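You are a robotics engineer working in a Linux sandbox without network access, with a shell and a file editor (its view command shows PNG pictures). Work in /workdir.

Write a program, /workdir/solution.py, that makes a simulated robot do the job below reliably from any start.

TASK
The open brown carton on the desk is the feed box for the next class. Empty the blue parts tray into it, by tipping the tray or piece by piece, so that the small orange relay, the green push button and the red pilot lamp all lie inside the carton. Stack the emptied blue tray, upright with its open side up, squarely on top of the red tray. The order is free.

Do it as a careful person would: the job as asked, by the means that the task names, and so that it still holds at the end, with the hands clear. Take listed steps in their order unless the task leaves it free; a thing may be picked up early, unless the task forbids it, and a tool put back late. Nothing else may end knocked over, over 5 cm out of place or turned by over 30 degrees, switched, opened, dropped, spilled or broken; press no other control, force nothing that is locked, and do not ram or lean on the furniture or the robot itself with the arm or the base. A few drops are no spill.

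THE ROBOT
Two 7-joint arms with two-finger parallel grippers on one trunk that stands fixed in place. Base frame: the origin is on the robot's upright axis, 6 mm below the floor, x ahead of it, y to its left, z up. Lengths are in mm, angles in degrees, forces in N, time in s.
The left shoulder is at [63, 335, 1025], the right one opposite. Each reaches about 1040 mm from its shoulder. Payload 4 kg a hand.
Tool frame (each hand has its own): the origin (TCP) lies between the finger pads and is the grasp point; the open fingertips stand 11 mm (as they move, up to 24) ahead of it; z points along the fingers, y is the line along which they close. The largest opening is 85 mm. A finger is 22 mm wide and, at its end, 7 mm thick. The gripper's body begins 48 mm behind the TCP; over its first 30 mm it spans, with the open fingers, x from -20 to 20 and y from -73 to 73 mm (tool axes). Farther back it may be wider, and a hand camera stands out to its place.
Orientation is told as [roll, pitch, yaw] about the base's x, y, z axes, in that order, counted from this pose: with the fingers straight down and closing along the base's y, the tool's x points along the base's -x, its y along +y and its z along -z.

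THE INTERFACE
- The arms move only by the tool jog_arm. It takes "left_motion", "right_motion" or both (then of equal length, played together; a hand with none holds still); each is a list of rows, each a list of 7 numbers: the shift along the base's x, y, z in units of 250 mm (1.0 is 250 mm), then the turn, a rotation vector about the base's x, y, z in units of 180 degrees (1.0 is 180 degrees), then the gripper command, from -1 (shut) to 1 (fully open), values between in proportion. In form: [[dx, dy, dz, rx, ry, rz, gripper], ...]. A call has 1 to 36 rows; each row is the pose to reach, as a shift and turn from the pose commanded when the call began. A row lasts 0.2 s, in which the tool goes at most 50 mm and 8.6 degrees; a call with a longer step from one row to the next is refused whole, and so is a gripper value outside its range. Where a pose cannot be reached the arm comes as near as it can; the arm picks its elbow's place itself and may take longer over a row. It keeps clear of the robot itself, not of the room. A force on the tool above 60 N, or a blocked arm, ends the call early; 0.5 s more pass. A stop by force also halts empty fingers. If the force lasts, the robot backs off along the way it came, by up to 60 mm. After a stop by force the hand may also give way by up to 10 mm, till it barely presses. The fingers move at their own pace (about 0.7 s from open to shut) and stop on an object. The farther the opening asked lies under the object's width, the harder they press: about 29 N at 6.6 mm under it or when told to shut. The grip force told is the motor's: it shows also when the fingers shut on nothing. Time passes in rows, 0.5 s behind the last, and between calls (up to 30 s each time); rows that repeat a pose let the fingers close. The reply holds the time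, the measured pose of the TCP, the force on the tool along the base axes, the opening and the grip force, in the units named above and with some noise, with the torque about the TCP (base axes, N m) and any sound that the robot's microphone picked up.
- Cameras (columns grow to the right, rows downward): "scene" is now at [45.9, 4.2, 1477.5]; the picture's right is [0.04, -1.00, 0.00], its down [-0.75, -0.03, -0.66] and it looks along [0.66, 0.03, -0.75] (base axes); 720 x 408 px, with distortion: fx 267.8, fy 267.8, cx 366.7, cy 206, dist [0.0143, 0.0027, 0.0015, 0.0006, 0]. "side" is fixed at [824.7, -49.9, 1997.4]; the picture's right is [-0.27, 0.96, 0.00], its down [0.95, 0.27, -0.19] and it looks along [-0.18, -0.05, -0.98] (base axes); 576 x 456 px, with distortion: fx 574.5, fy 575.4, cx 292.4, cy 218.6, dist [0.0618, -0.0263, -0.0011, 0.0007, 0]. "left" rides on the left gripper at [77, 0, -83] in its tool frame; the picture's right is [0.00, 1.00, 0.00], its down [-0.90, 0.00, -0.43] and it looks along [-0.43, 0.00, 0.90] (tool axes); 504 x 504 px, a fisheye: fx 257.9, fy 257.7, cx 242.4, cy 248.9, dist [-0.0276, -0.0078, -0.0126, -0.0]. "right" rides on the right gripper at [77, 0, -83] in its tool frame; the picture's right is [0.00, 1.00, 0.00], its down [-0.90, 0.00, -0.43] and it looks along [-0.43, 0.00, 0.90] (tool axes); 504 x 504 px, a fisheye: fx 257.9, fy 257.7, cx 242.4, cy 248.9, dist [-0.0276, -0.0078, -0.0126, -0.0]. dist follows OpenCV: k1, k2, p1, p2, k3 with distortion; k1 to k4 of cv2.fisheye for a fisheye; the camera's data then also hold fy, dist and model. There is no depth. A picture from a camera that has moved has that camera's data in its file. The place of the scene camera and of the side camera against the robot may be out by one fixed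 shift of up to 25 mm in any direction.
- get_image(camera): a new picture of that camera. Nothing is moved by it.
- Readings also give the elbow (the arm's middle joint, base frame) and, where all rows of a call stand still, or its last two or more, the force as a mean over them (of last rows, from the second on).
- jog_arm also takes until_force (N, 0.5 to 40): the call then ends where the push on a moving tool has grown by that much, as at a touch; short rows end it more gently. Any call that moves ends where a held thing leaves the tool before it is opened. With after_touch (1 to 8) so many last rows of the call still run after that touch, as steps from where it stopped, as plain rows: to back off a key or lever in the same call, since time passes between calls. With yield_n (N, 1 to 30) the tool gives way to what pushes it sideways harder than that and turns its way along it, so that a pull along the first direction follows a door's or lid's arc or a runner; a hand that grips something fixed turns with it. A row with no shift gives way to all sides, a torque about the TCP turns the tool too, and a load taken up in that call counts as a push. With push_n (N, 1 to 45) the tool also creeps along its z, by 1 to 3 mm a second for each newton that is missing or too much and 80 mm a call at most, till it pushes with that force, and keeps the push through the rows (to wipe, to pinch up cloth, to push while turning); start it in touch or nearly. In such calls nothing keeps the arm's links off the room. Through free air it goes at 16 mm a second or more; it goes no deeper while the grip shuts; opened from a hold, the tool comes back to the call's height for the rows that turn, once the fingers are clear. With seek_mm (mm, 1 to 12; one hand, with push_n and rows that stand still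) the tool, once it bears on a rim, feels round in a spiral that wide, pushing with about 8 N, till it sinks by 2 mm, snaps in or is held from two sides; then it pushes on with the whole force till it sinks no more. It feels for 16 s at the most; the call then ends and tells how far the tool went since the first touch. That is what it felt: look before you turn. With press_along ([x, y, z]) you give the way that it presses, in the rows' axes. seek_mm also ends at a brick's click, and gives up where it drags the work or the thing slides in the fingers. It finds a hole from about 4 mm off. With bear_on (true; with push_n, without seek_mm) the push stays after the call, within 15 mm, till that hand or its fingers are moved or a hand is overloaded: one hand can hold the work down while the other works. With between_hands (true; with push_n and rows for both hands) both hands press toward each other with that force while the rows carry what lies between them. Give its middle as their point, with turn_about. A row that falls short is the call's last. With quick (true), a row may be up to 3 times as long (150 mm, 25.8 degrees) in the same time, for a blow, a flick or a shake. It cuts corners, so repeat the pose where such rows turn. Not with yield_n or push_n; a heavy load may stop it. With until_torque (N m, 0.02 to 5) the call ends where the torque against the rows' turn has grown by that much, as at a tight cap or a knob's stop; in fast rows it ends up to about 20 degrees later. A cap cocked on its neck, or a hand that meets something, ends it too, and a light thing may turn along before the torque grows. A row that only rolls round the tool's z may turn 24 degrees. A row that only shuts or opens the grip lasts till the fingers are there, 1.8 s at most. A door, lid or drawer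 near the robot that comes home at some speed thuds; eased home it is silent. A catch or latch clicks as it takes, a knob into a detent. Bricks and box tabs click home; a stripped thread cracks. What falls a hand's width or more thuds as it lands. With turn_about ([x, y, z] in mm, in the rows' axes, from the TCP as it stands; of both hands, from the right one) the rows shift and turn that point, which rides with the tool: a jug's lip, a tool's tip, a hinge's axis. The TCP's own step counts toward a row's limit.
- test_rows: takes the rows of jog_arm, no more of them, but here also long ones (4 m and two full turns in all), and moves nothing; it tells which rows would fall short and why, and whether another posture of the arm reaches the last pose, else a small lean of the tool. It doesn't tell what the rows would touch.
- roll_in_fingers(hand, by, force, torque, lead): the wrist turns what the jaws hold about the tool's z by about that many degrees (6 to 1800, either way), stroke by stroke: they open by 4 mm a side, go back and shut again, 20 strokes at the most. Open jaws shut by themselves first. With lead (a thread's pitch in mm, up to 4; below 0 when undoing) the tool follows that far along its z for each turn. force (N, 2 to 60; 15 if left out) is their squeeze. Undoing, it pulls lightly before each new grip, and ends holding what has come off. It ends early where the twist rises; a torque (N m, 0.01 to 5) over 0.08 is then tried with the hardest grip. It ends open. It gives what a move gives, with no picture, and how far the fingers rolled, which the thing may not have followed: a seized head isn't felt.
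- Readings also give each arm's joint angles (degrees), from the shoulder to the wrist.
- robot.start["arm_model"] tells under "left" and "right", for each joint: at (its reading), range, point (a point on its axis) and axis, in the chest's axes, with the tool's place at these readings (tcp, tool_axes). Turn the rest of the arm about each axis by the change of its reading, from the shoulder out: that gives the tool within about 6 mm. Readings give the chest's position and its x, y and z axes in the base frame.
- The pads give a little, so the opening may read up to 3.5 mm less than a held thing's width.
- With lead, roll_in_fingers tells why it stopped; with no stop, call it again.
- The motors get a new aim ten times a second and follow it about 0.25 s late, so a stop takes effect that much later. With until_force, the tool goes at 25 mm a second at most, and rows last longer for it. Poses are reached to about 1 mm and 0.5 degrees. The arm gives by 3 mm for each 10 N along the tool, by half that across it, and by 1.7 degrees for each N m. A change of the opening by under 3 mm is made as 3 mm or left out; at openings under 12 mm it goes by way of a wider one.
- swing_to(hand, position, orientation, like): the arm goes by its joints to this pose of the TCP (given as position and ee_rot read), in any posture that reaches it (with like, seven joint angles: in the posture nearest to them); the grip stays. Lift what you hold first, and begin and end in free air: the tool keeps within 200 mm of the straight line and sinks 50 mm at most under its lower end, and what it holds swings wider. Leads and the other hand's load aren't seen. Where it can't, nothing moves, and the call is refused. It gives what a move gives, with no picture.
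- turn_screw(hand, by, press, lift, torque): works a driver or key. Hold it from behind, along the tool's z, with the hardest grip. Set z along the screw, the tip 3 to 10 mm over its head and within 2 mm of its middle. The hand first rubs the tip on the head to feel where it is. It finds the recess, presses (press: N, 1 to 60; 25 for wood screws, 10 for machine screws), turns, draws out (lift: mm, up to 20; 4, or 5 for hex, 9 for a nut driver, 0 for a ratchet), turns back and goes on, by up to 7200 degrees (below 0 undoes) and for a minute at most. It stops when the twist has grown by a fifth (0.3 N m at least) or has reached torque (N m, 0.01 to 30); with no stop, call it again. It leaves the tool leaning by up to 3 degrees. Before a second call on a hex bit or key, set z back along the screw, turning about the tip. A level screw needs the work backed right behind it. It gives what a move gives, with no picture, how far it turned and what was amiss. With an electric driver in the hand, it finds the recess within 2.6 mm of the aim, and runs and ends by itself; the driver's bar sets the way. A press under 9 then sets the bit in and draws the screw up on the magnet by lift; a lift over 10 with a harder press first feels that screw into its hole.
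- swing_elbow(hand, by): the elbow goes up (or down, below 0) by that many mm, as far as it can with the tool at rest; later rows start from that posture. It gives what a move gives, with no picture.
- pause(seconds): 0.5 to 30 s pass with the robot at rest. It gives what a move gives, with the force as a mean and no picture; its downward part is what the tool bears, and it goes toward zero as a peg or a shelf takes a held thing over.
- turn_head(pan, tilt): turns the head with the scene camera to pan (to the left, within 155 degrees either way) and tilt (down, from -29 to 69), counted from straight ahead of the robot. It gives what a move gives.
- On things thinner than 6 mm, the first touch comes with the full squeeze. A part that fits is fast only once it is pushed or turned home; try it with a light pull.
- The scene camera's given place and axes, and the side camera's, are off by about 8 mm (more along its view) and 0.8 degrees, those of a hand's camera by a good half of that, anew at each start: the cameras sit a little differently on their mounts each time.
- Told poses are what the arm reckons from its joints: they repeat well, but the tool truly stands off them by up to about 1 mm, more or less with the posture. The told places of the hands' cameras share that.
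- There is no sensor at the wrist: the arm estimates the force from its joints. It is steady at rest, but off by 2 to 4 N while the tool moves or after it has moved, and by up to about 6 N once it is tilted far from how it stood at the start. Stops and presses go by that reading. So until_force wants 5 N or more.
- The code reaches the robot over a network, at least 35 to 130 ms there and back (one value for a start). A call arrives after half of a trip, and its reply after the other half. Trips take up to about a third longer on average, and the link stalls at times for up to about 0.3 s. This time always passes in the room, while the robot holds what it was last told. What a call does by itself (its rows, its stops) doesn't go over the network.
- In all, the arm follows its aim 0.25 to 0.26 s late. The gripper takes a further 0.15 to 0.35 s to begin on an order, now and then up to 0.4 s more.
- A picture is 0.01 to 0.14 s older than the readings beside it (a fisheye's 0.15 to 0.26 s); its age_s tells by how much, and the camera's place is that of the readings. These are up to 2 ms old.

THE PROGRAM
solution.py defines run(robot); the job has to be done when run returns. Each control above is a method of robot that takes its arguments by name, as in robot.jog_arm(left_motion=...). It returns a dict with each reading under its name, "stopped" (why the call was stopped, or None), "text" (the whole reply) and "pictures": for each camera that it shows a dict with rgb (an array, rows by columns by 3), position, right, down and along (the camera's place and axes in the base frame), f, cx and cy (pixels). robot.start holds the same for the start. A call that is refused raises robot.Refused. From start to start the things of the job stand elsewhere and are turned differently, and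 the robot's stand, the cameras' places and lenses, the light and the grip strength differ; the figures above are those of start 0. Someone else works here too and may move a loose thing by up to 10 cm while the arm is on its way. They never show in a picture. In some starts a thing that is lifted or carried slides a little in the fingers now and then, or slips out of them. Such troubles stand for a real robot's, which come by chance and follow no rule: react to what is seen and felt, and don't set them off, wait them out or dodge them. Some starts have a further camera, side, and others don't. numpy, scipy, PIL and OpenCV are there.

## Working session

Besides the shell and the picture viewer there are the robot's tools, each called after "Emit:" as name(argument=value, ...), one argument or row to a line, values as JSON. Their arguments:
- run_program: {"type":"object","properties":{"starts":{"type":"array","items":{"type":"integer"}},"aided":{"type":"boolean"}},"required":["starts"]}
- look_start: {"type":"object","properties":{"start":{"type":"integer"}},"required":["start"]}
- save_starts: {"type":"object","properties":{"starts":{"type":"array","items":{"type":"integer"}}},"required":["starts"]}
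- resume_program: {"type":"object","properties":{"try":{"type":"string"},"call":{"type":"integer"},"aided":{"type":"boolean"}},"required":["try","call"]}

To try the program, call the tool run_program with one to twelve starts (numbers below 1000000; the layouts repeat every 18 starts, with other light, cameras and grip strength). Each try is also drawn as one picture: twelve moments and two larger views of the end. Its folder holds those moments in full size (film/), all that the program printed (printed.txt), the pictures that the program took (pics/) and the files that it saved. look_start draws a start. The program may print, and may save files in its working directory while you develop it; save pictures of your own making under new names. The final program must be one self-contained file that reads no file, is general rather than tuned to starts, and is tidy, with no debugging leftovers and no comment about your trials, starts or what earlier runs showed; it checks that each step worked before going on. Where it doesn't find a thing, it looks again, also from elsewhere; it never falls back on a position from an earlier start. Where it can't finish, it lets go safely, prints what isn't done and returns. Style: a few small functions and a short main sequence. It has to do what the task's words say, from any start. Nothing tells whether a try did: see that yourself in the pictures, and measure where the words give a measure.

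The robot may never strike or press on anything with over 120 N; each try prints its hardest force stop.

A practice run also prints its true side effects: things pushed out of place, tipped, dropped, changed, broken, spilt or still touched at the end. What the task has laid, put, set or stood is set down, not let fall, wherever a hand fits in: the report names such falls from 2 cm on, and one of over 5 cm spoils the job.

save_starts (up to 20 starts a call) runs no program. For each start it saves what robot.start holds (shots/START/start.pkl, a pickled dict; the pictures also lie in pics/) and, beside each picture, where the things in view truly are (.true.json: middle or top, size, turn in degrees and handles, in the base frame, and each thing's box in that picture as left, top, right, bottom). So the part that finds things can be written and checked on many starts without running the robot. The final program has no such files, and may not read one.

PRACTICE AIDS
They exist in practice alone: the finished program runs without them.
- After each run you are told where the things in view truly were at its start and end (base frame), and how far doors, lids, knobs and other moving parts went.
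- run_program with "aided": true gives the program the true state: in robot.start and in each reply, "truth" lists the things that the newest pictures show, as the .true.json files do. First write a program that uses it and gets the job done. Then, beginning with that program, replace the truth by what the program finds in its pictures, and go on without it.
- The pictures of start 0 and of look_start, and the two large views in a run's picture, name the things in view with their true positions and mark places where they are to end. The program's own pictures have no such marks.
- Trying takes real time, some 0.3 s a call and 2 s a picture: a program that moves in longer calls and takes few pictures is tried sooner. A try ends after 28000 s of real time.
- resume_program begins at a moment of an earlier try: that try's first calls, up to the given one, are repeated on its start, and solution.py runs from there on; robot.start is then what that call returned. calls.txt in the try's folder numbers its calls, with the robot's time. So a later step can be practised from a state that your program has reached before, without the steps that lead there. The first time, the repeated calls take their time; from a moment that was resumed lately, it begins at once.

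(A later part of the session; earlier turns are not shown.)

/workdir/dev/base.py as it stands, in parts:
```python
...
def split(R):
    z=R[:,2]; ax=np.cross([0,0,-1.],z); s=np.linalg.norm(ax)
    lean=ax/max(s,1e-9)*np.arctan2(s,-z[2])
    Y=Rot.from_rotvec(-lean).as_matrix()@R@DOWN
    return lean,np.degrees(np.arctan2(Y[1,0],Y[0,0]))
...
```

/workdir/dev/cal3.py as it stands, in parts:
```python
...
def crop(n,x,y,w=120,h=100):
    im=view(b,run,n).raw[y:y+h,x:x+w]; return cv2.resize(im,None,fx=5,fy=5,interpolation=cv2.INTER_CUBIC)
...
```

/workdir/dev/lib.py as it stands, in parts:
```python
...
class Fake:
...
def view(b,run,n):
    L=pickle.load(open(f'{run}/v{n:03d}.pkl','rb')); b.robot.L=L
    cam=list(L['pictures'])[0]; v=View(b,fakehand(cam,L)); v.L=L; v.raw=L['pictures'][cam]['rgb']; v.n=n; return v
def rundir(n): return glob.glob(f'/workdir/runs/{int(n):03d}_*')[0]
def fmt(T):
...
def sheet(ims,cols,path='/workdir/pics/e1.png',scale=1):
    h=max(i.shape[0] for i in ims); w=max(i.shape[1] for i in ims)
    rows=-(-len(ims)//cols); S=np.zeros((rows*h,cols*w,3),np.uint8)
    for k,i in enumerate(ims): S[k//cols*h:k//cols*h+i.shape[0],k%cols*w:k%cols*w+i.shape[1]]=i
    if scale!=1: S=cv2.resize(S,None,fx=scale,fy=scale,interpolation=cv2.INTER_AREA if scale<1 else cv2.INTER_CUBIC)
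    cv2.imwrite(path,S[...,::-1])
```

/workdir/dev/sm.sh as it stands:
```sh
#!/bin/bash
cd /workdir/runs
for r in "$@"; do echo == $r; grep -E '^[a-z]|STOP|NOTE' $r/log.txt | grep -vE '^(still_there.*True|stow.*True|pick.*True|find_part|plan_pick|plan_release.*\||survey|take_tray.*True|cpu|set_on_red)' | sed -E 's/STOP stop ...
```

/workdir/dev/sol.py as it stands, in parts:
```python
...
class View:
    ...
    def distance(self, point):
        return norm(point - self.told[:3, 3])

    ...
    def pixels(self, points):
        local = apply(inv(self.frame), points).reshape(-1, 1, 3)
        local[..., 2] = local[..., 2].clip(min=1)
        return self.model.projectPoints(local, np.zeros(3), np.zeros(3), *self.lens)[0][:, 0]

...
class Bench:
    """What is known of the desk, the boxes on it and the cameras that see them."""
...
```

Emit:
run_program(
  starts=[3,4,5,6,7,8,9,10],
  aided=true,
)

```text
start 3: the program ran to its end; ended at 325 s after 158 calls; force stops 0; side effects: tray relays is still touched; picture: runs/011_start3/film.png
truly, at the start (base frame, mm): relay middle [764.0, -55.0, 829.0], turned -7.0 degrees; open carton middle [761.0, -250.0, 913.0], turned -24.0 degrees; spare button middle [774.0, 32.0, 840.0], turned -7.0 degrees; pilot lamp middle [783.0, 102.0, 842.0], turned -7.0 degrees; parts tray middle [774.0, 32.0, 850.0], turned 83.0 degrees; parts tray middle [676.0, -548.0, 850.0], turned -31.0 degrees
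truly, at the end (base frame, mm): relay middle [798.0, -209.0, 832.0], turned 71.0 degrees; open carton middle [762.0, -249.0, 913.0], turned -24.0 degrees; spare button middle [753.0, -184.0, 840.0], turned -17.0 degrees; pilot lamp middle [715.0, -294.0, 832.0], turned -123.0 degrees; parts tray middle [654.0, -287.0, 1060.0], turned 131.0 degrees; parts tray middle [676.0, -548.0, 850.0], turned -31.0 degrees; second power console direct current switch middle [946.0, -413.0, 915.0], turned to -7.0 degrees (shut -7.0, open 7.0); second power console direct voltage knob middle [930.0, -512.0, 935.0], turned to 0.0 degrees (shut 0.0, open 240.0); second voltmeter input switch middle [994.0, -346.0, 1250.0], turned to -7.0 degrees (shut -7.0, open 7.0); terminal strip middle [662.0, -310.0, 676.0], turned -94.0 degrees; terminal strip middle [649.0, -426.0, 676.0], turned -93.0 degrees; second desk right drawer middle [729.0, -437.0, 695.0], slid to 0.0 (shut 0.0, open 320.0)
truly, parts that move: second clamp meter jaw trigger turns from 0 (shut) to 28 (open) degrees: -0 at the start, -0 to -0 on the way, -0 at the end; clamp meter second range knob turns from 0 (shut) to 150 (open) degrees: 0 at the start, 0 to 0 on the way, 0 at the end; second power console voltage knob turns from 0 (shut) to 228 (open) degrees: -0 at the start, -0 to -0 on the way, -0 at the end; second logic module gate knob turns from 0 (shut) to 100 (open) degrees: -0 at the start, -0 to -0 on the way, -0 at the end; second logic module second input switch turns from -7 (shut) to 7 (open) degrees: -7 at the start, -7 to -7 on the way, -7 at the end; second resistance box hundreds knob turns from 0 (shut) to 270 (open) degrees: 270 at the start, 270 to 270 on the way, 270 at the end; second logic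 module first input switch turns from -7 (shut) to 7 (open) degrees: -7 at the start, -7 to -7 on the way, -7 at the end; second resistance box tens knob turns from 0 (shut) to 270 (open) degrees: 0 at the start, 0 to 0 on the way, 0 at the end
Not done: the blue tray is not stacked squarely on the red one

start 4: the program ran to its end; ended at 369 s after 195 calls; force stops 0; side effects: none; picture: runs/011_start4/film.png
truly, at the start (base frame, mm): relay middle [754.0, 149.0, 821.0], turned -6.0 degrees; open carton middle [752.0, -64.0, 904.0], turned 0.0 degrees; spare button middle [763.0, 237.0, 831.0], turned -6.0 degrees; pilot lamp middle [771.0, 306.0, 833.0], turned -6.0 degrees; parts tray middle [763.0, 237.0, 841.0], turned 84.0 degrees; parts tray middle [669.0, -465.0, 841.0], turned 84.0 degrees
truly, at the end (base frame, mm): relay middle [815.0, -58.0, 821.0], turned 109.0 degrees; open carton middle [752.0, -64.0, 904.0], turned 0.0 degrees; spare button middle [787.0, -9.0, 828.0], turned -106.0 degrees; pilot lamp middle [827.0, -113.0, 824.0], turned -16.0 degrees; parts tray middle [670.0, -463.0, 911.0], turned 85.0 degrees; parts tray middle [669.0, -465.0, 841.0], turned 84.0 degrees
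truly, parts that move: second clamp meter jaw trigger turns from 0 (shut) to 28 (open) degrees: -0 at the start, -0 to -0 on the way, -0 at the end; second power console voltage knob turns from 0 (shut) to 228 (open) degrees: -0 at the start, -0 to -0 on the way, -0 at the end; clamp meter second range knob turns from 0 (shut) to 150 (open) degrees: 0 at the start, 0 to 0 on the way, 0 at the end; second logic module second input switch turns from -7 (shut) to 7 (open) degrees: -7 at the start, -7 to -7 on the way, -7 at the end; second logic module first input switch turns from -7 (shut) to 7 (open) degrees: -7 at the start, -7 to -7 on the way, -7 at the end; second logic module gate knob turns from 0 (shut) to 100 (open) degrees: -0 at the start, -0 to -0 on the way, -0 at the end; second power console start button slides from 0 (shut) to 3 (open) mm: -0 at the start, -0 to -0 on the way, -0 at the end; second signal generator power switch turns from -7 (shut) to 7 (open) degrees: -7 at the start, -7 to -7 on the way, -7 at the end
Done: the parts lie in the carton and the blue tray is on the red one.

start 5: the program ran to its end; ended at 318 s after 168 calls; force stops 0; side effects: none; picture: runs/011_start5/film.png
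truly, at the start (base frame, mm): relay middle [768.0, 141.0, 816.0], turned -1.0 degrees; open carton middle [666.0, -37.0, 899.0], turned 96.0 degrees; spare button middle [770.0, 229.0, 826.0], turned -1.0 degrees; pilot lamp middle [772.0, 299.0, 829.0], turned -1.0 degrees; parts tray middle [770.0, 229.0, 836.0], turned 89.0 degrees; parts tray middle [666.0, -426.0, 836.0], turned 72.0 degrees
truly, at the end (base frame, mm): relay middle [642.0, -78.0, 816.0], turned 87.0 degrees; open carton middle [664.0, -38.0, 899.0], turned 96.0 degrees; spare button middle [609.0, -14.0, 820.0], turned 0.0 degrees; pilot lamp middle [652.0, -5.0, 829.0], turned 122.0 degrees; parts tray middle [665.0, -428.0, 906.0], turned 71.0 degrees; parts tray middle [666.0, -426.0, 836.0], turned 72.0 degrees
truly, parts that move: second clamp meter jaw trigger turns from 0 (shut) to 28 (open) degrees: -0 at the start, -0 to -0 on the way, -0 at the end; second power console voltage knob turns from 0 (shut) to 228 (open) degrees: -0 at the start, -0 to -0 on the way, -0 at the end; clamp meter second range knob turns from 0 (shut) to 150 (open) degrees: 0 at the start, 0 to 0 on the way, 0 at the end; second logic module second input switch turns from -7 (shut) to 7 (open) degrees: -7 at the start, -7 to -7 on the way, -7 at the end; second logic module gate knob turns from 0 (shut) to 100 (open) degrees: -0 at the start, -0 to -0 on the way, -0 at the end; second logic module first input switch turns from -7 (shut) to 7 (open) degrees: -7 at the start, -7 to -7 on the way, -7 at the end; second power console start button slides from 0 (shut) to 3 (open) mm: -0 at the start, -0 to -0 on the way, -0 at the end; second signal generator power switch turns from -7 (shut) to 7 (open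) degrees: -7 at the start, -7 to -7 on the way, -7 at the end
Done: the parts lie in the carton and the blue tray is on the red one.

start 6: the program ran to its end; ended at 175 s after 87 calls; force stops 0; side effects: none; picture: runs/011_start6/film.png
truly, at the start (base frame, mm): relay middle [620.0, 240.0, 829.0], turned 6.0 degrees; open carton middle [620.0, -24.0, 913.0], turned 6.0 degrees; spare button middle [611.0, 327.0, 840.0], turned 6.0 degrees; pilot lamp middle [604.0, 397.0, 842.0], turned 6.0 degrees; parts tray middle [611.0, 327.0, 850.0], turned 96.0 degrees; parts tray middle [680.0, -325.0, 850.0], turned 129.0 degrees
truly, at the end (base frame, mm): relay middle [619.0, 239.0, 829.0], turned 8.0 degrees; open carton middle [620.0, -24.0, 913.0], turned 6.0 degrees; spare button middle [559.0, 313.0, 834.0], turned 42.0 degrees; pilot lamp middle [663.0, 16.0, 842.0], turned -141.0 degrees; parts tray middle [611.0, 327.0, 850.0], turned 96.0 degrees; parts tray middle [680.0, -325.0, 850.0], turned 129.0 degrees; terminal strip middle [644.0, -251.0, 676.0], turned -81.0 degrees
truly, parts that move: second clamp meter jaw trigger turns from 0 (shut) to 28 (open) degrees: -0 at the start, -0 to -0 on the way, -0 at the end; clamp meter second range knob turns from 0 (shut) to 150 (open) degrees: 0 at the start, 0 to 0 on the way, 0 at the end; second power console voltage knob turns from 0 (shut) to 228 (open) degrees: -0 at the start, -0 to -0 on the way, -0 at the end; second logic module gate knob turns from 0 (shut) to 100 (open) degrees: -0 at the start, -0 to -0 on the way, -0 at the end; second logic module second input switch turns from -7 (shut) to 7 (open) degrees: -7 at the start, -7 to -7 on the way, -7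 at the end; second logic module first input switch turns from -7 (shut) to 7 (open) degrees: -7 at the start, -7 to -7 on the way, -7 at the end; second resistance box hundreds knob turns from 0 (shut) to 270 (open) degrees: 270 at the start, 270 to 270 on the way, 270 at the end; second desk left drawer slides from 0 (shut) to 320 (open) mm: 0 at the start, 0 to 0 on the way, 0 at the end
Not done: cannot find the button

start 7: the program ran to its end; ended at 168 s after 83 calls; force stops 0; side effects: none; picture: runs/011_start7/film.png
truly, at the start (base frame, mm): relay middle [644.0, 224.0, 830.0], turned 4.0 degrees; open carton middle [707.0, -33.0, 913.0], turned 14.0 degrees; spare button middle [638.0, 312.0, 841.0], turned 4.0 degrees; pilot lamp middle [633.0, 382.0, 843.0], turned 4.0 degrees; parts tray middle [638.0, 312.0, 851.0], turned 94.0 degrees; parts tray middle [730.0, -375.0, 851.0], turned 129.0 degrees
truly, at the end (base frame, mm): relay middle [644.0, 224.0, 830.0], turned 4.0 degrees; open carton middle [707.0, -33.0, 913.0], turned 14.0 degrees; spare button middle [611.0, 318.0, 835.0], turned -156.0 degrees; pilot lamp middle [682.0, -44.0, 843.0], turned -155.0 degrees; parts tray middle [638.0, 312.0, 851.0], turned 94.0 degrees; parts tray middle [730.0, -375.0, 851.0], turned 129.0 degrees; second power console direct current switch middle [963.0, -196.0, 916.0], turned to -7.0 degrees (shut -7.0, open 7.0); terminal strip middle [664.0, -149.0, 677.0], turned -83.0 degrees; second power console direct voltage knob middle [966.0, -296.0, 936.0], turned to 0.0 degrees (shut 0.0, open 240.0); terminal strip middle [674.0, -266.0, 677.0], turned -82.0 degrees; second desk right drawer middle [755.0, -261.0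, 696.0], slid to 0.0 (shut 0.0, open 320.0); fuse holder middle [680.0, -383.0, 686.0], turned -89.0 degrees; second voltmeter input switch middle [997.0, -122.0, 1251.0], turned to -7.0 degrees (shut -7.0, open 7.0)
truly, parts that move: second clamp meter jaw trigger turns from 0 (shut) to 28 (open) degrees: -0 at the start, -0 to -0 on the way, -0 at the end; clamp meter second range knob turns from 0 (shut) to 150 (open) degrees: 0 at the start, 0 to 0 on the way, 0 at the end; second power console voltage knob turns from 0 (shut) to 228 (open) degrees: -0 at the start, -0 to -0 on the way, -0 at the end; second desk left drawer slides from 0 (shut) to 320 (open) mm: 0 at the start, 0 to 0 on the way, 0 at the end; second logic module gate knob turns from 0 (shut) to 100 (open) degrees: -0 at the start, -0 to -0 on the way, -0 at the end; second logic module second input switch turns from -7 (shut) to 7 (open) degrees: -7 at the start, -7 to -7 on the way, -7 at the end; second resistance box hundreds knob turns from 0 (shut) to 270 (open) degrees: 270 at the start, 270 to 270 on the way, 270 at the end; second logic module first input switch turns from -7 (shut) to 7 (open) degrees: -7 at the start, -7 to -7 on the way, -7 at the end
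Not done: cannot find the button

start 8: the program ran to its end; ended at 309 s after 168 calls; force stops 0; side effects: none; picture: runs/011_start8/film.png
truly, at the start (base frame, mm): relay middle [719.0, 159.0, 817.0], turned 4.0 degrees; open carton middle [730.0, -54.0, 900.0], turned 6.0 degrees; spare button middle [712.0, 247.0, 827.0], turned 4.0 degrees; pilot lamp middle [707.0, 317.0, 830.0], turned 4.0 degrees; parts tray middle [712.0, 247.0, 837.0], turned 94.0 degrees; parts tray middle [693.0, -304.0, 837.0], turned 97.0 degrees
truly, at the end (base frame, mm): relay middle [775.0, -9.0, 817.0], turned -160.0 degrees; open carton middle [730.0, -53.0, 900.0], turned 7.0 degrees; spare button middle [702.0, 5.0, 824.0], turned -81.0 degrees; pilot lamp middle [813.0, -94.0, 820.0], turned 120.0 degrees; parts tray middle [692.0, -305.0, 907.0], turned 98.0 degrees; parts tray middle [693.0, -304.0, 837.0], turned 97.0 degrees; second clamp meter jaw trigger middle [667.0, 500.0, 819.0], turned to -0.0 degrees (shut 0.0, open 28.0); clamp meter second range knob middle [716.0, 528.0, 847.0], turned to 0.0 degrees (shut 0.0, open 150.0)
truly, parts that move: second clamp meter jaw trigger turns from 0 (shut) to 28 (open) degrees: -0 at the start, -0 to -0 on the way, -0 at the end; clamp meter second range knob turns from 0 (shut) to 150 (open) degrees: 0 at the start, 0 to 0 on the way, 0 at the end; second power console voltage knob turns from 0 (shut) to 228 (open) degrees: -0 at the start, -0 to -0 on the way, -0 at the end; second logic module gate knob turns from 0 (shut) to 100 (open) degrees: -0 at the start, -0 to -0 on the way, -0 at the end; second logic module second input switch turns from -7 (shut) to 7 (open) degrees: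 -7 at the start, -7 to -7 on the way, -7 at the end; second logic module first input switch turns from -7 (shut) to 7 (open) degrees: -7 at the start, -7 to -7 on the way, -7 at the end; second resistance box hundreds knob turns from 0 (shut) to 270 (open) degrees: 270 at the start, 270 to 270 on the way, 270 at the end; second resistance box tens knob turns from 0 (shut) to 270 (open) degrees: 0 at the start, 0 to 0 on the way, 0 at the end
Done: the parts lie in the carton and the blue tray is on the red one.

start 9: the program ran to its end; ended at 309 s after 168 calls; force stops 0; side effects: none; picture: runs/011_start9/film.png
truly, at the start (base frame, mm): relay middle [745.0, 195.0, 819.0], turned -4.0 degrees; open carton middle [691.0, -33.0, 902.0], turned -96.0 degrees; spare button middle [751.0, 283.0, 829.0], turned -4.0 degrees; pilot lamp middle [756.0, 353.0, 831.0], turned -4.0 degrees; parts tray middle [751.0, 283.0, 839.0], turned 86.0 degrees; parts tray middle [705.0, -425.0, 839.0], turned -109.0 degrees
truly, at the end (base frame, mm): relay middle [749.0, -36.0, 822.0], turned 83.0 degrees; open carton middle [691.0, -33.0, 902.0], turned -96.0 degrees; spare button middle [675.0, 39.0, 826.0], turned 55.0 degrees; pilot lamp middle [716.0, 3.0, 831.0], turned 127.0 degrees; parts tray middle [705.0, -424.0, 909.0], turned 71.0 degrees; parts tray middle [705.0, -425.0, 839.0], turned -109.0 degrees
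truly, parts that move: second clamp meter jaw trigger turns from 0 (shut) to 28 (open) degrees: -0 at the start, -0 to -0 on the way, -0 at the end; clamp meter second range knob turns from 0 (shut) to 150 (open) degrees: 0 at the start, 0 to 0 on the way, 0 at the end; second power console voltage knob turns from 0 (shut) to 228 (open) degrees: -0 at the start, -0 to -0 on the way, -0 at the end; second power console start button slides from 0 (shut) to 3 (open) mm: -0 at the start, -0 to -0 on the way, -0 at the end; second logic module first input switch turns from -7 (shut) to 7 (open) degrees: -7 at the start, -7 to -7 on the way, -7 at the end; second logic module second input switch turns from -7 (shut) to 7 (open) degrees: -7 at the start, -7 to -7 on the way, -7 at the end; second signal generator power switch turns from -7 (shut) to 7 (open) degrees: -7 at the start, -7 to -7 on the way, -7 at the end; second logic module gate knob turns from 0 (shut) to 100 (open) degrees: -0 at the start, -0 to -0 on the way, -0 at the end
Done: the parts lie in the carton and the blue tray is on the red one.

start 10: the program ran to its end; ended at 292 s after 152 calls; force stops 0; side effects: none; picture: runs/011_start10/film.png
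truly, at the start (base frame, mm): relay middle [700.0, 94.0, 825.0], turned 5.0 degrees; open carton middle [646.0, -103.0, 909.0], turned 2.0 degrees; spare button middle [693.0, 182.0, 836.0], turned 5.0 degrees; pilot lamp middle [687.0, 252.0, 838.0], turned 5.0 degrees; parts tray middle [693.0, 182.0, 846.0], turned 95.0 degrees; parts tray middle [727.0, -352.0, 846.0], turned -178.0 degrees
truly, at the end (base frame, mm): relay middle [710.0, -83.0, 825.0], turned -151.0 degrees; open carton middle [645.0, -100.0, 909.0], turned 2.0 degrees; spare button middle [591.0, -56.0, 836.0], turned -108.0 degrees; pilot lamp middle [650.0, -141.0, 828.0], turned -149.0 degrees; parts tray middle [728.0, -351.0, 916.0], turned 3.0 degrees; parts tray middle [727.0, -352.0, 846.0], turned -178.0 degrees; second clamp meter jaw trigger middle [644.0, 435.0, 828.0], turned to -0.0 degrees (shut 0.0, open 28.0); clamp meter second range knob middle [693.0, 463.0, 855.0], turned to 0.0 degrees (shut 0.0, open 150.0); clamp meter middle [691.0, 463.0, 828.0], turned 95.0 degrees
truly, parts that move: second clamp meter jaw trigger turns from 0 (shut) to 28 (open) degrees: -0 at the start, -0 to -0 on the way, -0 at the end; clamp meter second range knob turns from 0 (shut) to 150 (open) degrees: 0 at the start, 0 to 0 on the way, 0 at the end; second power console voltage knob turns from 0 (shut) to 228 (open) degrees: -0 at the start, -0 to -0 on the way, -0 at the end; second logic module gate knob turns from 0 (shut) to 100 (open) degrees: -0 at the start, -0 to -0 on the way, -0 at the end; second logic module second input switch turns from -7 (shut) to 7 (open) degrees: -7 at the start, -7 to -7 on the way, -7 at the end; second resistance box hundreds knob turns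 from 0 (shut) to 270 (open) degrees: 270 at the start, 270 to 270 on the way, 270 at the end; second logic module first input switch turns from -7 (shut) to 7 (open) degrees: -7 at the start, -7 to -7 on the way, -7 at the end; second desk left drawer slides from 0 (shut) to 320 (open) mm: 0 at the start, 0 to 0 on the way, 0 at the end
Done: the parts lie in the carton and the blue tray is on the red one.
```

```bash
cd /workdir/dev; ./sm.sh 011_start{3,4,5,8,9,10} | cut -c1-200; cd ../runs; for r in 011_start6 011_start7; do echo == $r; sed -n '/^plan_pick left button/,$p' $r/log.txt | grep -v '^  look' | cut -c1-200 | head -24; done
```

```text
== 011_start3
stacked -> False 0s
plan_grip -> [right (7.1 88.0 60.3|0.0 36.0 180.0)] 0s
   #143 t288 R set_on_red/feel [690.9, -527.8, 950.1] o 3.9 q [-13, 46, 9, 54, -5, 71, 54] TOUCH [0.5, -0.2, -2.2] NOTE stopped in row 15 (right hand): the force on the tool changed by as much as was 
   #144 t297 R set_on_red/feel [670.2, -562.4, 953.3] o 3.9 q [-34, 71, -90, 28, 78, 109, 78] TOUCH [-0.7, 0.5, -0.6] NOTE stopped in row 23 (right hand): the force on the tool changed by as much as w
   #146 t304 R stack_tray/carry_tray [669.2, -561.6, 1029.5] o 3.9 q [-22, 66, -95, 3, 92, 117, 93] NOTE right hand out of reach, approached as far as the arm can: row 4 (row 4: joint 4, 6 at its end 
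   #148 t307 R stack_tray/carry_tray [667.3, -561.2, 1038.2] o 3.9 q [-24, 65, -96, 7, 90, 117, 90] NOTE right hand out of reach, approached as far as the arm can: row 1 (row 1: joint 4, 6 at its end 
   #150 t309 R stack_tray/carry_tray [666.3, -560.8, 1046.2] o 3.9 q [-24, 64, -96, 7, 90, 117, 90] NOTE right hand out of reach, approached as far as the arm can: row 1 (row 1: joint 4, 6 at its end 
   #152 t312 R stack_tray/carry_tray [666.9, -560.7, 1055.3] o 3.9 q [-22, 64, -102, 4, 98, 117, 92] NOTE right hand out of reach, approached as far as the arm can: row 1 (row 1: joint 4, 6 at its end
   #153 t313 R stack_tray/carry_tray [667.0, -560.2, 1062.3] o 3.9 q [-22, 63, -105, 2, 102, 117, 93] NOTE right hand out of reach, approached as far as the arm can: row 1 (row 1: joint 4, 6 at its en
   #154 t315 R stack_tray/carry_tray [668.6, -560.6, 1072.3] o 3.9 q [-21, 62, -110, 2, 107, 117, 93] NOTE right hand out of reach, approached as far as the arm can: row 1 (row 1: joint 4, 6 at its en
   #155 t321 R stack_tray/carry_tray [587.4, -362.0, 1106.0] o 3.9 q [-3, 44, 1, 32, 0, 117, 127] NOTE right hand out of reach, approached as far as the arm can: row 16 (row 16: joint 6 at its end (1 
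   #156 t322 R stack_tray/carry_tray [584.9, -353.3, 1105.2] o 3.9 q [0, 44, 6, 32, -3, 118, 130] NOTE right hand out of reach, approached as far as the arm can: row 3 (row 3: joint 6 at its end (1 is
   #157 t324 R stack_tray/carry_tray [584.3, -345.3, 1108.1] o 3.9 q [0, 43, 5, 32, -3, 117, 131] NOTE right hand out of reach, approached as far as the arm can: row 3 (row 3: joint 6 at its end (1 is
   #158 t325 R stack_tray/carry_tray [582.8, -329.4, 1106.3] o 3.9 q [1, 43, 4, 33, -2, 117, 133] NOTE right hand out of reach, approached as far as the arm can: row 4 (row 4: joint 6 at its end (1 is
== 011_start4
   #66 t137 L pick/withdraw [726.9, 269.2, 1066.7] o 15.5 q [2, 49, 3, 28, -9, 94, 6] STOP stopped in row 11 (left hand): the held thing left the tool; the commanded pose is now the measured one [0.5,
stow left -> False 1s
stacked -> False 0s
plan_grip -> [right (-128.0 -8.5 61.5|0.0 45.0 90.0)] 0s
   #148 t284 R stack_tray/carry_tray [760.1, 104.5, 1088.6] o 0.0 q [41, 58, -12, 21, 46, 73, -53] STOP stopped in row 10 (right hand): the held thing left the tool; the commanded pose is now the meas
stacked -> False 0s
plan_grip -> [right (-128.0 -8.5 61.5|0.0 45.0 90.0)] 0s
   #185 t354 R set_on_red/feel [667.2, -592.1, 938.3] o 4.0 q [-58, 41, -41, 98, 36, 9, -5] TOUCH [-1.2, 0.6, -2.8] NOTE stopped in row 7 (right hand): the force on the tool changed by as much as was 
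stacked -> True 0s
== 011_start5
stacked -> False 0s
plan_grip -> [left (128.0 -5.4 59.3|-0.0 27.0 90.0)] 0s
plan_grip left -> [right (-128.0 -1.9 58.1|0.0 9.0 90.0)] 0s
   #158 t303 R set_on_red/feel [627.1, -550.2, 928.7] o 4.1 q [-18, 40, 7, 72, -6, 61, 7] TOUCH [0.8, -0.6, -1.9] NOTE stopped in row 7 (right hand): the force on the tool changed by as much as was as
stacked -> True 0s
== 011_start8
still_there left button S(blue tray a444 [712.6 247. ] [30. 37.] 3) -> False 0s
pick left button S(blue tray a444 [712.6 247. ] [30. 37.] 3) (710.9 247.0 835.4|-6.0 0.0 93.2) 50.33 -> False 1s
stacked -> False 0s
plan_grip -> [right (-128.0 -7.1 60.3|0.0 36.0 90.0)] 0s
   #158 t294 R set_on_red/feel [718.4, -430.4, 933.6] o 4.0 q [-30, 38, -25, 89, 5, 24, 18] TOUCH [1.9, 0.9, -0.7] NOTE stopped in row 6 (right hand): the force on the tool changed by as much as was a
stacked -> True 0s
== 011_start9
stacked -> False 0s
plan_grip -> [left (128.0 -5.4 59.3|-0.0 27.0 90.0)] 0s
plan_grip left -> [right (-128.0 -3.7 58.6|-0.0 18.0 90.0)] 0s
   #158 t294 R set_on_red/feel [667.4, -546.8, 929.9] o 3.9 q [-15, 39, 10, 74, -10, 50, 8] TOUCH [-0.8, 1.3, -1.8] NOTE stopped in row 7 (right hand): the force on the tool changed by as much as was 
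stacked -> True 0s
== 011_start10
   #106 t215 L stow/grip [696.8, -74.9, 921.3] o 49.6 q [42, 60, 5, 35, 16, 72, -135] NOTE heard: thud
stacked -> False 0s
plan_grip -> [right (7.1 88.0 60.3|0.0 36.0 180.0)] 0s
   #142 t277 R set_on_red/feel [731.5, -263.8, 941.4] o 4.0 q [17, 34, 15, 92, -16, 19, 9] TOUCH [-2.7, 0.8, -0.9] NOTE stopped in row 7 (right hand): the force on the tool changed by as much as was a
stacked -> True 0s
== 011_start6
plan_pick left button S(blue tray a469 [611.5 327.6] [30. 37.] 6) -> [(611.5 327.6 847.1|0.0 0.0 96.0) 49.94] 0s
   #55 t132 L pick/move [611.5, 328.0, 1079.8] o 50.0 q [6, 34, 13, 53, -8, 94, 88]
   #58 t134 L pick/move [611.5, 328.0, 987.4] o 50.0 q [7, 36, 14, 68, -8, 77, 90]
   #61 t140 L pick/feel [611.7, 327.4, 907.1] o 50.0 q [7, 39, 13, 76, -9, 65, 90]
still_there left button S(blue tray a469 [611.5 327.6] [30. 37.] 6) -> True 0s
   #64 t144 L pick/feel [611.7, 327.3, 847.1] o 50.0 q [7, 44, 13, 80, -11, 57, 92]
   #65 t146 L pick/grip [611.8, 327.3, 847.3] o 29.9 q [7, 44, 13, 80, -11, 57, 92]
   #66 t149 L pick/withdraw [610.7, 328.0, 1080.3] o 29.9 q [7, 34, 15, 53, -8, 94, 89]
pick left button S(blue tray a469 [611.5 327.6] [30. 37.] 6) (611.5 327.6 847.1|0.0 0.0 96.0) 49.94 -> True 1s
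plan_release left -> (652.8 8.2 923.5|13.9 7.9 -83.2) 0s
   #67 t151 L stow/move [612.5, 258.1, 1080.4] o 0.0 q [19, 34, 22, 55, -10, 91, 47] STOP stopped in row 6 (left hand): the held thing left the tool; the commanded pose is now the measured one [-0.4, 
   #68 t152 L stow/withdraw [612.5, 258.2, 1080.0] o 0.0 q [18, 34, 22, 55, -10, 91, 47]
      TRUE relay 619.0 239.0 829.0 8.0 91
      TRUE spare button 559.0 313.0 834.0 42.0 90
plan_release left -> (653.0 7.9 923.5|13.9 7.9 -83.1) 0s
stow left -> False 1s
   #71 t155 L move_part/withdraw [612.5, 258.2, 1080.0] o 0.0 q [18, 34, 22, 55, -10, 91, 47]
   #72 t158 L gaze/move [567.7, 328.3, 1080.3] o 85.3 q [25, 14, 32, 90, -10, 59, 9]
   #75 t161 L gaze/move [577.2, 41.5, 1079.9] o 85.3 q [41, 25, 20, 72, -11, 64, 8]
   #78 t164 L gaze/move [691.2, 169.2, 1080.7] o 85.3 q [26, 34, 24, 58, -16, 70, 9]
   #81 t168 L gaze/move [479.8, -173.4, 1080.1] o 85.3 q [57, 34, 14, 57, -10, 70, 6]
   #84 t171 R gaze/move [636.4, -324.7, 1080.2] o 85.3 q [11, 22, 17, 76, -9, 63, 6]
   #87 t175 R park/move [399.6, -450.7, 1129.9] o 85.3 q [0, -1, 22, 93, -3, 79, 23]
cpu 32.156670267
== 011_start7
plan_pick left button S(blue tray a467 [637.7 312.8] [30. 36.] 4) -> [(637.7 312.8 846.6|0.0 0.0 94.2) 49.70] 0s
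   #55 t129 L pick/move [637.1, 312.9, 1079.4] o 50.4 q [0, 39, -5, 44, 3, 97, 83]
   #58 t131 L pick/move [637.5, 312.7, 986.9] o 50.4 q [-1, 40, -5, 60, 4, 80, 82]
   #61 t136 L pick/feel [638.2, 313.5, 906.8] o 50.4 q [0, 43, -4, 69, 3, 68, 82]
still_there left button S(blue tray a467 [637.7 312.8] [30. 36.] 4) -> True 0s
   #64 t141 L pick/feel [637.2, 312.1, 846.2] o 50.4 q [-1, 47, -4, 73, 3, 60, 82]
   #65 t143 L pick/grip [637.3, 312.1, 846.4] o 30.0 q [-1, 47, -4, 73, 3, 60, 82]
   #66 t144 L pick/withdraw [637.6, 312.6, 940.8] o 0.0 q [-1, 42, -5, 65, 3, 74, 82] STOP stopped in row 5 (left hand): the held thing left the tool; the commanded pose is now the measured one [-1.3,
pick left button S(blue tray a467 [637.7 312.8] [30. 36.] 4) (637.7 312.8 846.6|0.0 0.0 94.2) 49.70 -> False 1s
   #67 t147 L move_part/withdraw [638.3, 313.3, 1079.2] o 0.0 q [0, 40, -5, 43, 3, 98, 83]
   #68 t151 L gaze/move [595.0, 312.5, 1080.1] o 85.2 q [9, 17, 10, 84, -4, 60, 3]
      TRUE spare button 611.0 318.0 835.0 -156.0 90
   #71 t154 L gaze/move [657.9, 29.9, 1079.3] o 85.2 q [27, 36, 1, 53, -1, 71, 1]
   #74 t157 L gaze/move [748.0, 174.9, 1079.5] o 85.2 q [14, 43, 4, 40, -3, 77, 1]
   #77 t161 L gaze/move [589.1, -195.1, 1079.6] o 85.2 q [45, 54, 0, 17, 0, 89, 0]
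   #80 t164 R gaze/move [686.7, -371.2, 1079.6] o 85.2 q [4, 30, 14, 64, -9, 67, 6]
   #83 t168 R park/move [399.9, -449.8, 1129.7] o 85.2 q [-5, -1, 17, 93, -3, 79, 22]
cpu 27.667737701
```

```bash
cd /workdir/dev; grep -A12 '#72 ' ../runs/011_start6/log.txt | grep -o 'look \[[^]]*' | tr '\n' ' '; grep -A12 '#68 ' ../runs/011_start7/log.txt | grep -o 'look \[[^]]*'| tr '\n' ' '; echo; sed -n '/#64 /,/#80 /p;/#148 /,/#160 /p' ../runs/011_start4/log.txt | sed -E 's/ c\([^)]*\) [0-9./]*//; s/STOP.*/STOP/' | cut -c1-170; cat > crop.py <<'E'
# crop.py cols  run:n:x,y,z ...
import sys
args=sys.argv[1:]
from lib import *
ims=[]
for a in args[1:]:
    r,n,p=a.split(':'); b=Bench(Fake()); v=view(b,'/workdir/runs/'+r,int(n)); p=np.array(eval(p),float)
    c=v.pixels(p)[0]; rad=int(float(os.environ.get('R',90))*v.focal/v.distance(p)); W=int(os.environ.get('W',300))
    im=cv2.resize(cv2.getRectSubPix(v.raw,(2*rad,2*rad),tuple(c)),(W,W),interpolation=cv2.INTER_CUBIC); cv2.putText(im,n,(5,22),0,0.7,(255,255,0),2); ims.append(im)
sheet(ims,int(args[0]))
E
python crop.py 4 011_start6:{36,37,39,41}:559,313,834 011_start7:{34,35,37,39}:611,318,835
```

```text
look [v36 v37 look [v38 v39 look [v40 v41 look [v42 v43 look [v44 v45 look [v34 v35 look [v36 v37 look [v38 v39 look [v40 v41 look [v42 v43 
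   #64 t132 L pick/feel [759.7, 239.5, 840.3] o 55.1 q [5, 59, 2, 50, -10, 63, 8]
   #65 t134 L pick/grip [759.9, 239.5, 840.5] o 38.0 q [5, 59, 3, 50, -10, 63, 8]
   #66 t137 L pick/withdraw [726.9, 269.2, 1066.7] o 15.5 q [2, 49, 3, 28, -9, 94, 6] STOP
pick left button S(blue tray a438 [762.4 236.8] [35. 30.] 83) (759.8 239.1 839.9|6.0 9.0 172.6) 55.01 -> True 1s
plan_release left -> (788.9 -38.0 922.9|31.1 7.9 -88.1) 0s
   #67 t141 L stow/move [700.5, -61.1, 1067.8] o 0.0 q [49, 54, 32, 28, -2, 80, -124]
      TRUE spare button 801.0 192.0 831.0 -12.0 0
  look [v34 v35] 1.91 b(764.2 237.5 803.1|-0.0 0.0 83.9) 166/0.99/0.00 r(669.3 -467.3 803.1|0.0 -0.0 84.4) 152/1.00/0.00
   #70 t144 L stow/withdraw [700.5, -61.1, 1067.9] o 0.0 q [49, 54, 32, 28, -2, 80, -124]
  look [v36 v37] 0.21 b(764.1 237.5 803.1|-0.0 0.0 83.9) 165/0.97/0.00 r(669.3 -467.2 803.1|0.0 -0.0 84.4) 152/1.00/0.00
plan_release left -> (789.6 -36.9 922.9|31.1 7.9 -88.3) 0s
stow left -> False 1s
   #73 t146 L move_part/withdraw [700.5, -61.1, 1068.0] o 0.0 q [49, 54, 32, 28, -2, 80, -124]
   #74 t150 L gaze/move [720.5, 243.3, 1068.9] o 85.1 q [9, 36, 3, 55, -2, 69, 1]
  look [v38 v39] 2.07 b(762.8 236.4 803.1|-0.0 0.0 84.1) 343/0.99/0.00 r(669.4 -467.4 803.1|0.0 -0.0 84.4) 152/1.00/0.00
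   #77 t152 L gaze/move [758.8, 198.3, 1067.9] o 85.1 q [11, 44, 2, 40, -2, 76, 1]
  look [v40 v41] 1.02 b(763.1 237.0 803.1|-0.0 -0.0 83.9) 322/0.99/0.00 r(669.4 -467.5 803.1|0.0 -0.0 84.2) 199/0.98/0.01
find_part button -> S(blue tray a449 [800.5 191.6] [35. 30.] 80) 1s
plan_pick left button S(blue tray a449 [800.5 191.6] [35. 30.] 80) -> [(793.6 192.9 843.7|-18.0 0.0 79.5) 49.69] 0s
   #80 t157 L pick/move [722.0, 207.0, 1068.0] o 50.5 q [4, 40, -15, 49, 11, 74, 85]
   #148 t284 R stack_tray/carry_tray [760.1, 104.5, 1088.6] o 0.0 q [41, 58, -12, 21, 46, 73, -53] STOP
   #149 t286 R release_tray/grip [760.2, 104.3, 1088.5] o 26.1 q [41, 58, -12, 21, 46, 73, -53]
   #150 t287 R release_tray/move [717.9, 108.8, 1130.9] o 26.1 q [44, 52, -12, 26, 46, 76, -55]
   #151 t289 R release_tray/withdraw [718.0, 108.8, 1130.9] o 26.1 q [44, 52, -12, 26, 46, 76, -55]
   #152 t290 L park/move [399.5, 449.7, 1130.5] o 50.5 q [12, -2, 34, 93, -3, 79, 22]
   #153 t295 R park/move [400.1, -449.6, 1130.3] o 26.1 q [-20, 0, 3, 92, -4, 79, 24]
      TRUE parts tray 750.0 230.0 841.0 80.0 0
  look [v77] 22.39 b(753.3 231.7 800.3|-0.3 -0.6 80.9) 153/0.99/0.00 r(669.3 -467.4 803.1|0.0 -0.0 84.4) 152/1.00/0.00
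stacked -> False 0s
plan_grip -> [right (-128.0 -8.5 61.5|0.0 45.0 90.0)] 0s
   #155 t300 R take_tray/move [533.7, 134.1, 1067.8] o 26.1 q [50, 40, -26, 66, 63, 76, -94]
  look [v78 v79] 6.01 b(752.0 228.5 801.3|0.1 0.6 80.2) 453/0.92/0.00 r(671.4 -471.5 803.1|0.0 -0.0 84.4) 174/0.96/0.00
   #158 t308 R take_tray/feel [660.5, 115.4, 941.6] o 26.1 q [41, 53, -22, 63, 70, 61, -95]
   #159 t312 R take_tray/feel [698.6, 110.0, 903.3] o 26.1 q [40, 58, -21, 59, 70, 58, -94]
  look [v80 v81] 5.50 b(752.6 226.3 802.8|-1.4 0.1 80.3) 284/0.76/0.00 r(669.0 -467.9 803.1|0.0 -0.0 84.7) 208/0.74/0.00
   #162 t317 R take_tray/feel [738.1, 98.7, 864.6] o 26.1 q [39, 64, -18, 53, 71, 55, -92]
  look [v82 v83] 7.01 b(750.4 226.8 806.1|-2.2 0.6 80.0) 266/0.78/0.00 r(669.2 -467.8 803.1|0.0 -0.0 84.5) 256/0.79/0.00
   #165 t320 R take_tray/grip [738.1, 98.9, 864.6] o 4.0 q [39, 64, -18, 53, 71, 55, -93]
take_tray right (-128.0 -8.5 61.5|0.0 45.0 90.0) -> True 3s
   #166 t328 R stack_tray/carry_tray [673.3, -521.8, 1089.9] o 4.0 q [-59, 28, -54, 91, 32, 28, -10]
   #167 t330 R stack_tray/carry_tray [665.0, -596.6, 1089.1] o 4.0 q [-68, 35, -60, 85, 30, 32, 1]
   #168 t334 L set_on_red/move [450.4, -167.6, 1067.4] o 50.5 q [43, 18, -10, 108, -27, -1, 31]
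      TRUE parts tray 667.0 -467.0 1064.0 85.0 2
  look [v84 v85 v86] 6.54 b(668.9 -470.9 1026.3|1.0 0.9 84.6) 388/0.87/0.06 r(670.7 -466.1 803.1|0.0 -0.0 84.5) 282/1.00/0.00
   #172 t340 R set_on_red/feel [665.7, -592.2, 1014.8] o 4.0 q [-65, 37, -52, 95, 33, 18, -3]
      TRUE parts tray 669.0 -463.0 987.0 85.0 2
  look [v87 v88 v89] 7.62 b(672.9 -465.5 949.4|-1.6 0.2 84.3) 337/0.92/0.01 r(670.7 -466.1 803.1|0.0 -0.0 84.5) 213/1.00/0.00
   #176 t345 R set_on_red/feel [665.6, -593.4, 957.6] o 4.0 q [-60, 40, -45, 97, 35, 12, -4]
      TRUE parts tray 668.0 -464.0 930.0 85.0 0
  look [v90 v91 v92] 3.14 b(670.2 -466.9 892.3|-0.3 -0.2 84.8) 269/0.89/0.01 r(670.7 -466.1 803.1|0.0 -0.0 84.5) 181/0.99/0.00
   #180 t348 R set_on_red/feel [665.6, -592.5, 945.0] o 4.0 q [-59, 41, -42, 98, 36, 10, -5]
      TRUE parts tray 668.0 -463.0 918.0 85.0 0
  look [v93 v94 v95] 0.73 b(670.0 -466.2 880.1|-0.3 -0.1 84.8) 269/0.88/0.01 r(670.7 -466.1 803.1|0.0 -0.0 84.5) 173/1.00/0.00
   #184 t352 R set_on_red/feel [666.0, -592.3, 941.9] o 4.0 q [-58, 40, -41, 98, 36, 10, -5]
   #185 t354 R set_on_red/feel [667.2, -592.1, 938.3] o 4.0 q [-58, 41, -41, 98, 36, 9, -5] STOP
   #186 t355 R release_tray/grip [667.3, -592.1, 938.2] o 26.1 q [-58, 41, -41, 98, 36, 9, -5]
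   #187 t357 R release_tray/move [625.6, -589.1, 980.8] o 26.1 q [-68, 36, -51, 102, 33, 13, -2]
   #188 t359 R release_tray/withdraw [541.0, -581.4, 1068.0] o 26.1 q [-95, 29, -77, 106, 24, 26, 7]
      TRUE parts tray 670.0 -463.0 911.0 85.0 0
  look [v96 v97 v98] 7.82 b(670.2 -464.8 873.7|-0.4 0.3 84.4) 380/0.89/0.06 r(670.4 -466.3 803.1|0.0 -0.0 84.5) 251/1.00/0.00
   #192 t365 L park/move [399.7, 450.6, 1129.7] o 50.5 q [5, -1, 27, 93, -3, 79, 23]
set_on_red right left (669.2 -467.8 873.1|0.0 -0.0 84.5) -> None 7s
   #193 t367 L park/move [400.6, 449.2, 1130.9] o 50.5 q [5, -1, 27, 93, -3, 79, 22]
   #194 t369 R park/move [399.6, -450.2, 1130.6] o 26.1 q [-99, 14, -92, 91, 12, 80, 7]
  look [v99] 3.23 b(669.3 -464.5 873.8|-0.1 -0.1 84.7) 90/1.00/0.00 r(669.5 -467.1 803.1|0.0 -0.0 84.4) 163/1.00/0.00
stacked -> True 0s
cpu 42.246743708
```

View /workdir/pics/e1.png

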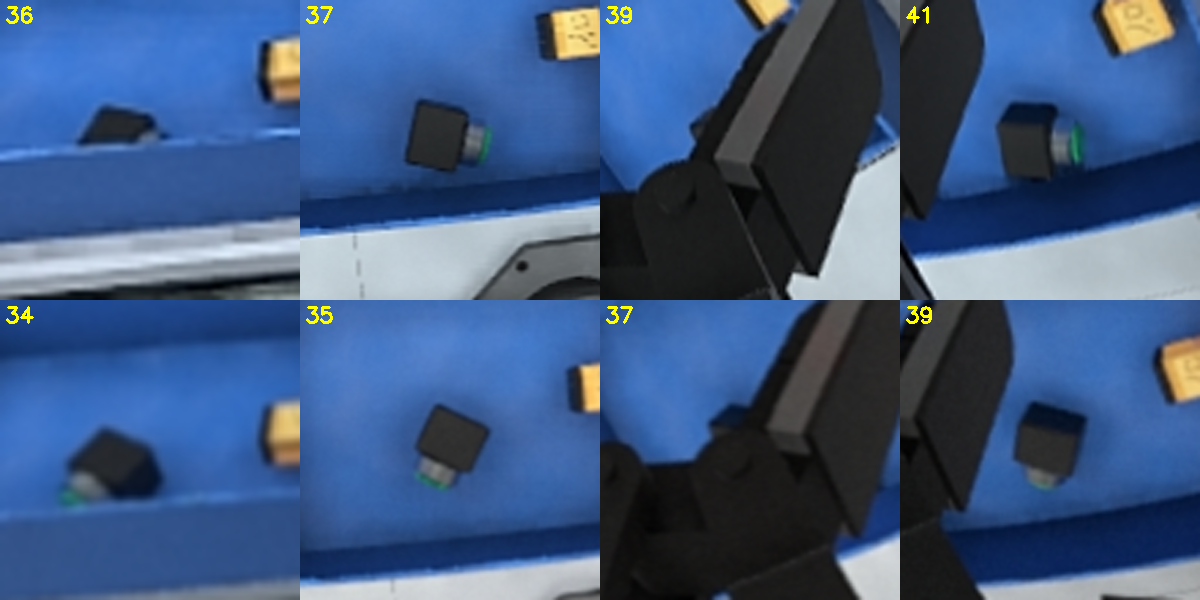

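```bash
cd /workdir/dev; sed -n '/^plan_grip/,/#146 /p' ../runs/011_start3/log.txt | sed -E 's/ c\([^)]*\) [0-9./]*//; s/STOP.*/STOP/' | cut -c1-170; python ov.py 011_start3 3 $(grep -B3 '#143 ' ../runs/011_start3/log.txt | grep -o 'look \[[^]]*' | tr -dc '0-9 ') 66 67 68
```

```text
plan_grip -> [right (7.1 88.0 60.3|0.0 36.0 180.0)] 0s
   #114 t237 R take_tray/move [670.7, -95.6, 1079.1] o 26.1 q [2, 42, -8, 51, -29, 80, 78]
  look [v57 v58] 1.54 b(775.5 33.4 813.9|-0.0 0.0 82.9) 452/0.99/0.00 r(676.7 -547.8 813.9|0.0 -0.0 -31.3) 232/0.91/0.03
   #117 t246 R take_tray/feel [682.7, 8.0, 934.8] o 26.1 q [11, 51, -8, 59, -31, 59, 81]
   #118 t248 R take_tray/feel [683.9, 15.9, 922.9] o 26.1 q [12, 52, -9, 59, -31, 58, 81]
  look [v59 v60] 2.04 b(773.9 33.7 813.9|-0.0 0.0 82.9) 317/0.85/0.00 r(675.9 -548.1 813.9|0.0 -0.0 -31.7) 205/0.56/0.01
   #121 t252 R take_tray/feel [687.1, 51.5, 874.3] o 26.1 q [14, 57, -9, 58, -31, 53, 81]
  look [v61 v62] 4.47 b(773.4 34.7 813.9|-0.0 0.0 82.9) 275/0.85/0.00 r(674.8 -550.1 813.9|0.0 -0.0 -32.6) 150/0.59/0.00
   #124 t255 R take_tray/grip [687.2, 51.2, 874.3] o 3.9 q [14, 58, -9, 57, -31, 54, 81]
take_tray right (7.1 88.0 60.3|0.0 36.0 180.0) -> True 2s
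   #125 t263 R stack_tray/carry_tray [722.7, -279.8, 1089.7] o 3.9 q [18, 34, 24, 57, -12, 69, 4]
   #126 t267 R stack_tray/carry_tray [728.4, -479.1, 1099.0] o 3.9 q [15, 32, 37, 69, -9, 50, -17]
   #127 t271 L set_on_red/move [449.9, -81.1, 1079.2] o 84.6 q [17, 12, -19, 114, -78, 21, 98]
      TRUE relay 798.0 -209.0 832.0 71.0 91
      TRUE open carton 762.0 -249.0 913.0 -24.0 0
      TRUE spare button 753.0 -184.0 840.0 -17.0 180
      TRUE pilot lamp 715.0 -294.0 832.0 -123.0 85
      TRUE parts tray 674.0 -549.0 1073.0 -33.0 3
  look [v63 v64 v65] 8.67 b(677.1 -549.5 1039.1|0.4 -3.2 -32.4) 420/0.81/0.01 r(677.7 -548.5 813.9|0.0 -0.0 -31.1) 412/0.88/0.03
   #131 t276 R set_on_red/feel [731.1, -478.3, 1022.6] o 3.9 q [13, 36, 35, 75, -13, 43, -13]
      TRUE parts tray 677.0 -549.0 998.0 -31.0 0
  look [v66 v67 v68] 1.31 b(678.8 -548.4 963.8|0.3 0.1 -30.8) 379/0.84/0.01 r(677.8 -548.5 813.9|0.0 -0.0 -31.1) 329/0.85/0.04
   #135 t281 R set_on_red/feel [730.5, -478.4, 962.3] o 3.9 q [13, 39, 34, 81, -14, 34, -13]
      TRUE parts tray 676.0 -549.0 938.0 -32.0 0
  look [v69 v70 v71] 1.45 b(677.5 -548.7 903.0|-0.1 -0.2 -31.4) 370/0.86/0.00 r(677.6 -548.5 813.9|0.0 -0.0 -31.0) 251/0.84/0.04
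   #139 t284 R set_on_red/feel [730.3, -478.3, 949.8] o 3.9 q [12, 40, 33, 82, -14, 33, -13]
      TRUE parts tray 677.0 -549.0 925.0 -31.0 1
  look [v72 v73 v74] 0.65 b(677.6 -548.7 890.7|-0.2 0.1 -30.8) 362/0.86/0.00 r(677.6 -548.5 813.9|0.0 -0.0 -31.0) 236/0.83/0.04
   #143 t288 R set_on_red/feel [690.9, -527.8, 950.1] o 3.9 q [-13, 46, 9, 54, -5, 71, 54] STOP
   #144 t297 R set_on_red/feel [670.2, -562.4, 953.3] o 3.9 q [-34, 71, -90, 28, 78, 109, 78] STOP
   #145 t301 L park/move [400.3, 449.6, 1130.2] o 84.6 q [-1, -1, 21, 93, -3, 79, 23]
set_on_red right left (674.8 -550.1 883.9|0.0 -0.0 -32.6) -> None 2s
   #146 t304 R stack_tray/carry_tray [669.2, -561.6, 1029.5] o 3.9 q [-22, 66, -95, 3, 92, 117, 93] NOTE right hand out of reach, approached as far as the arm can: row 4 
```

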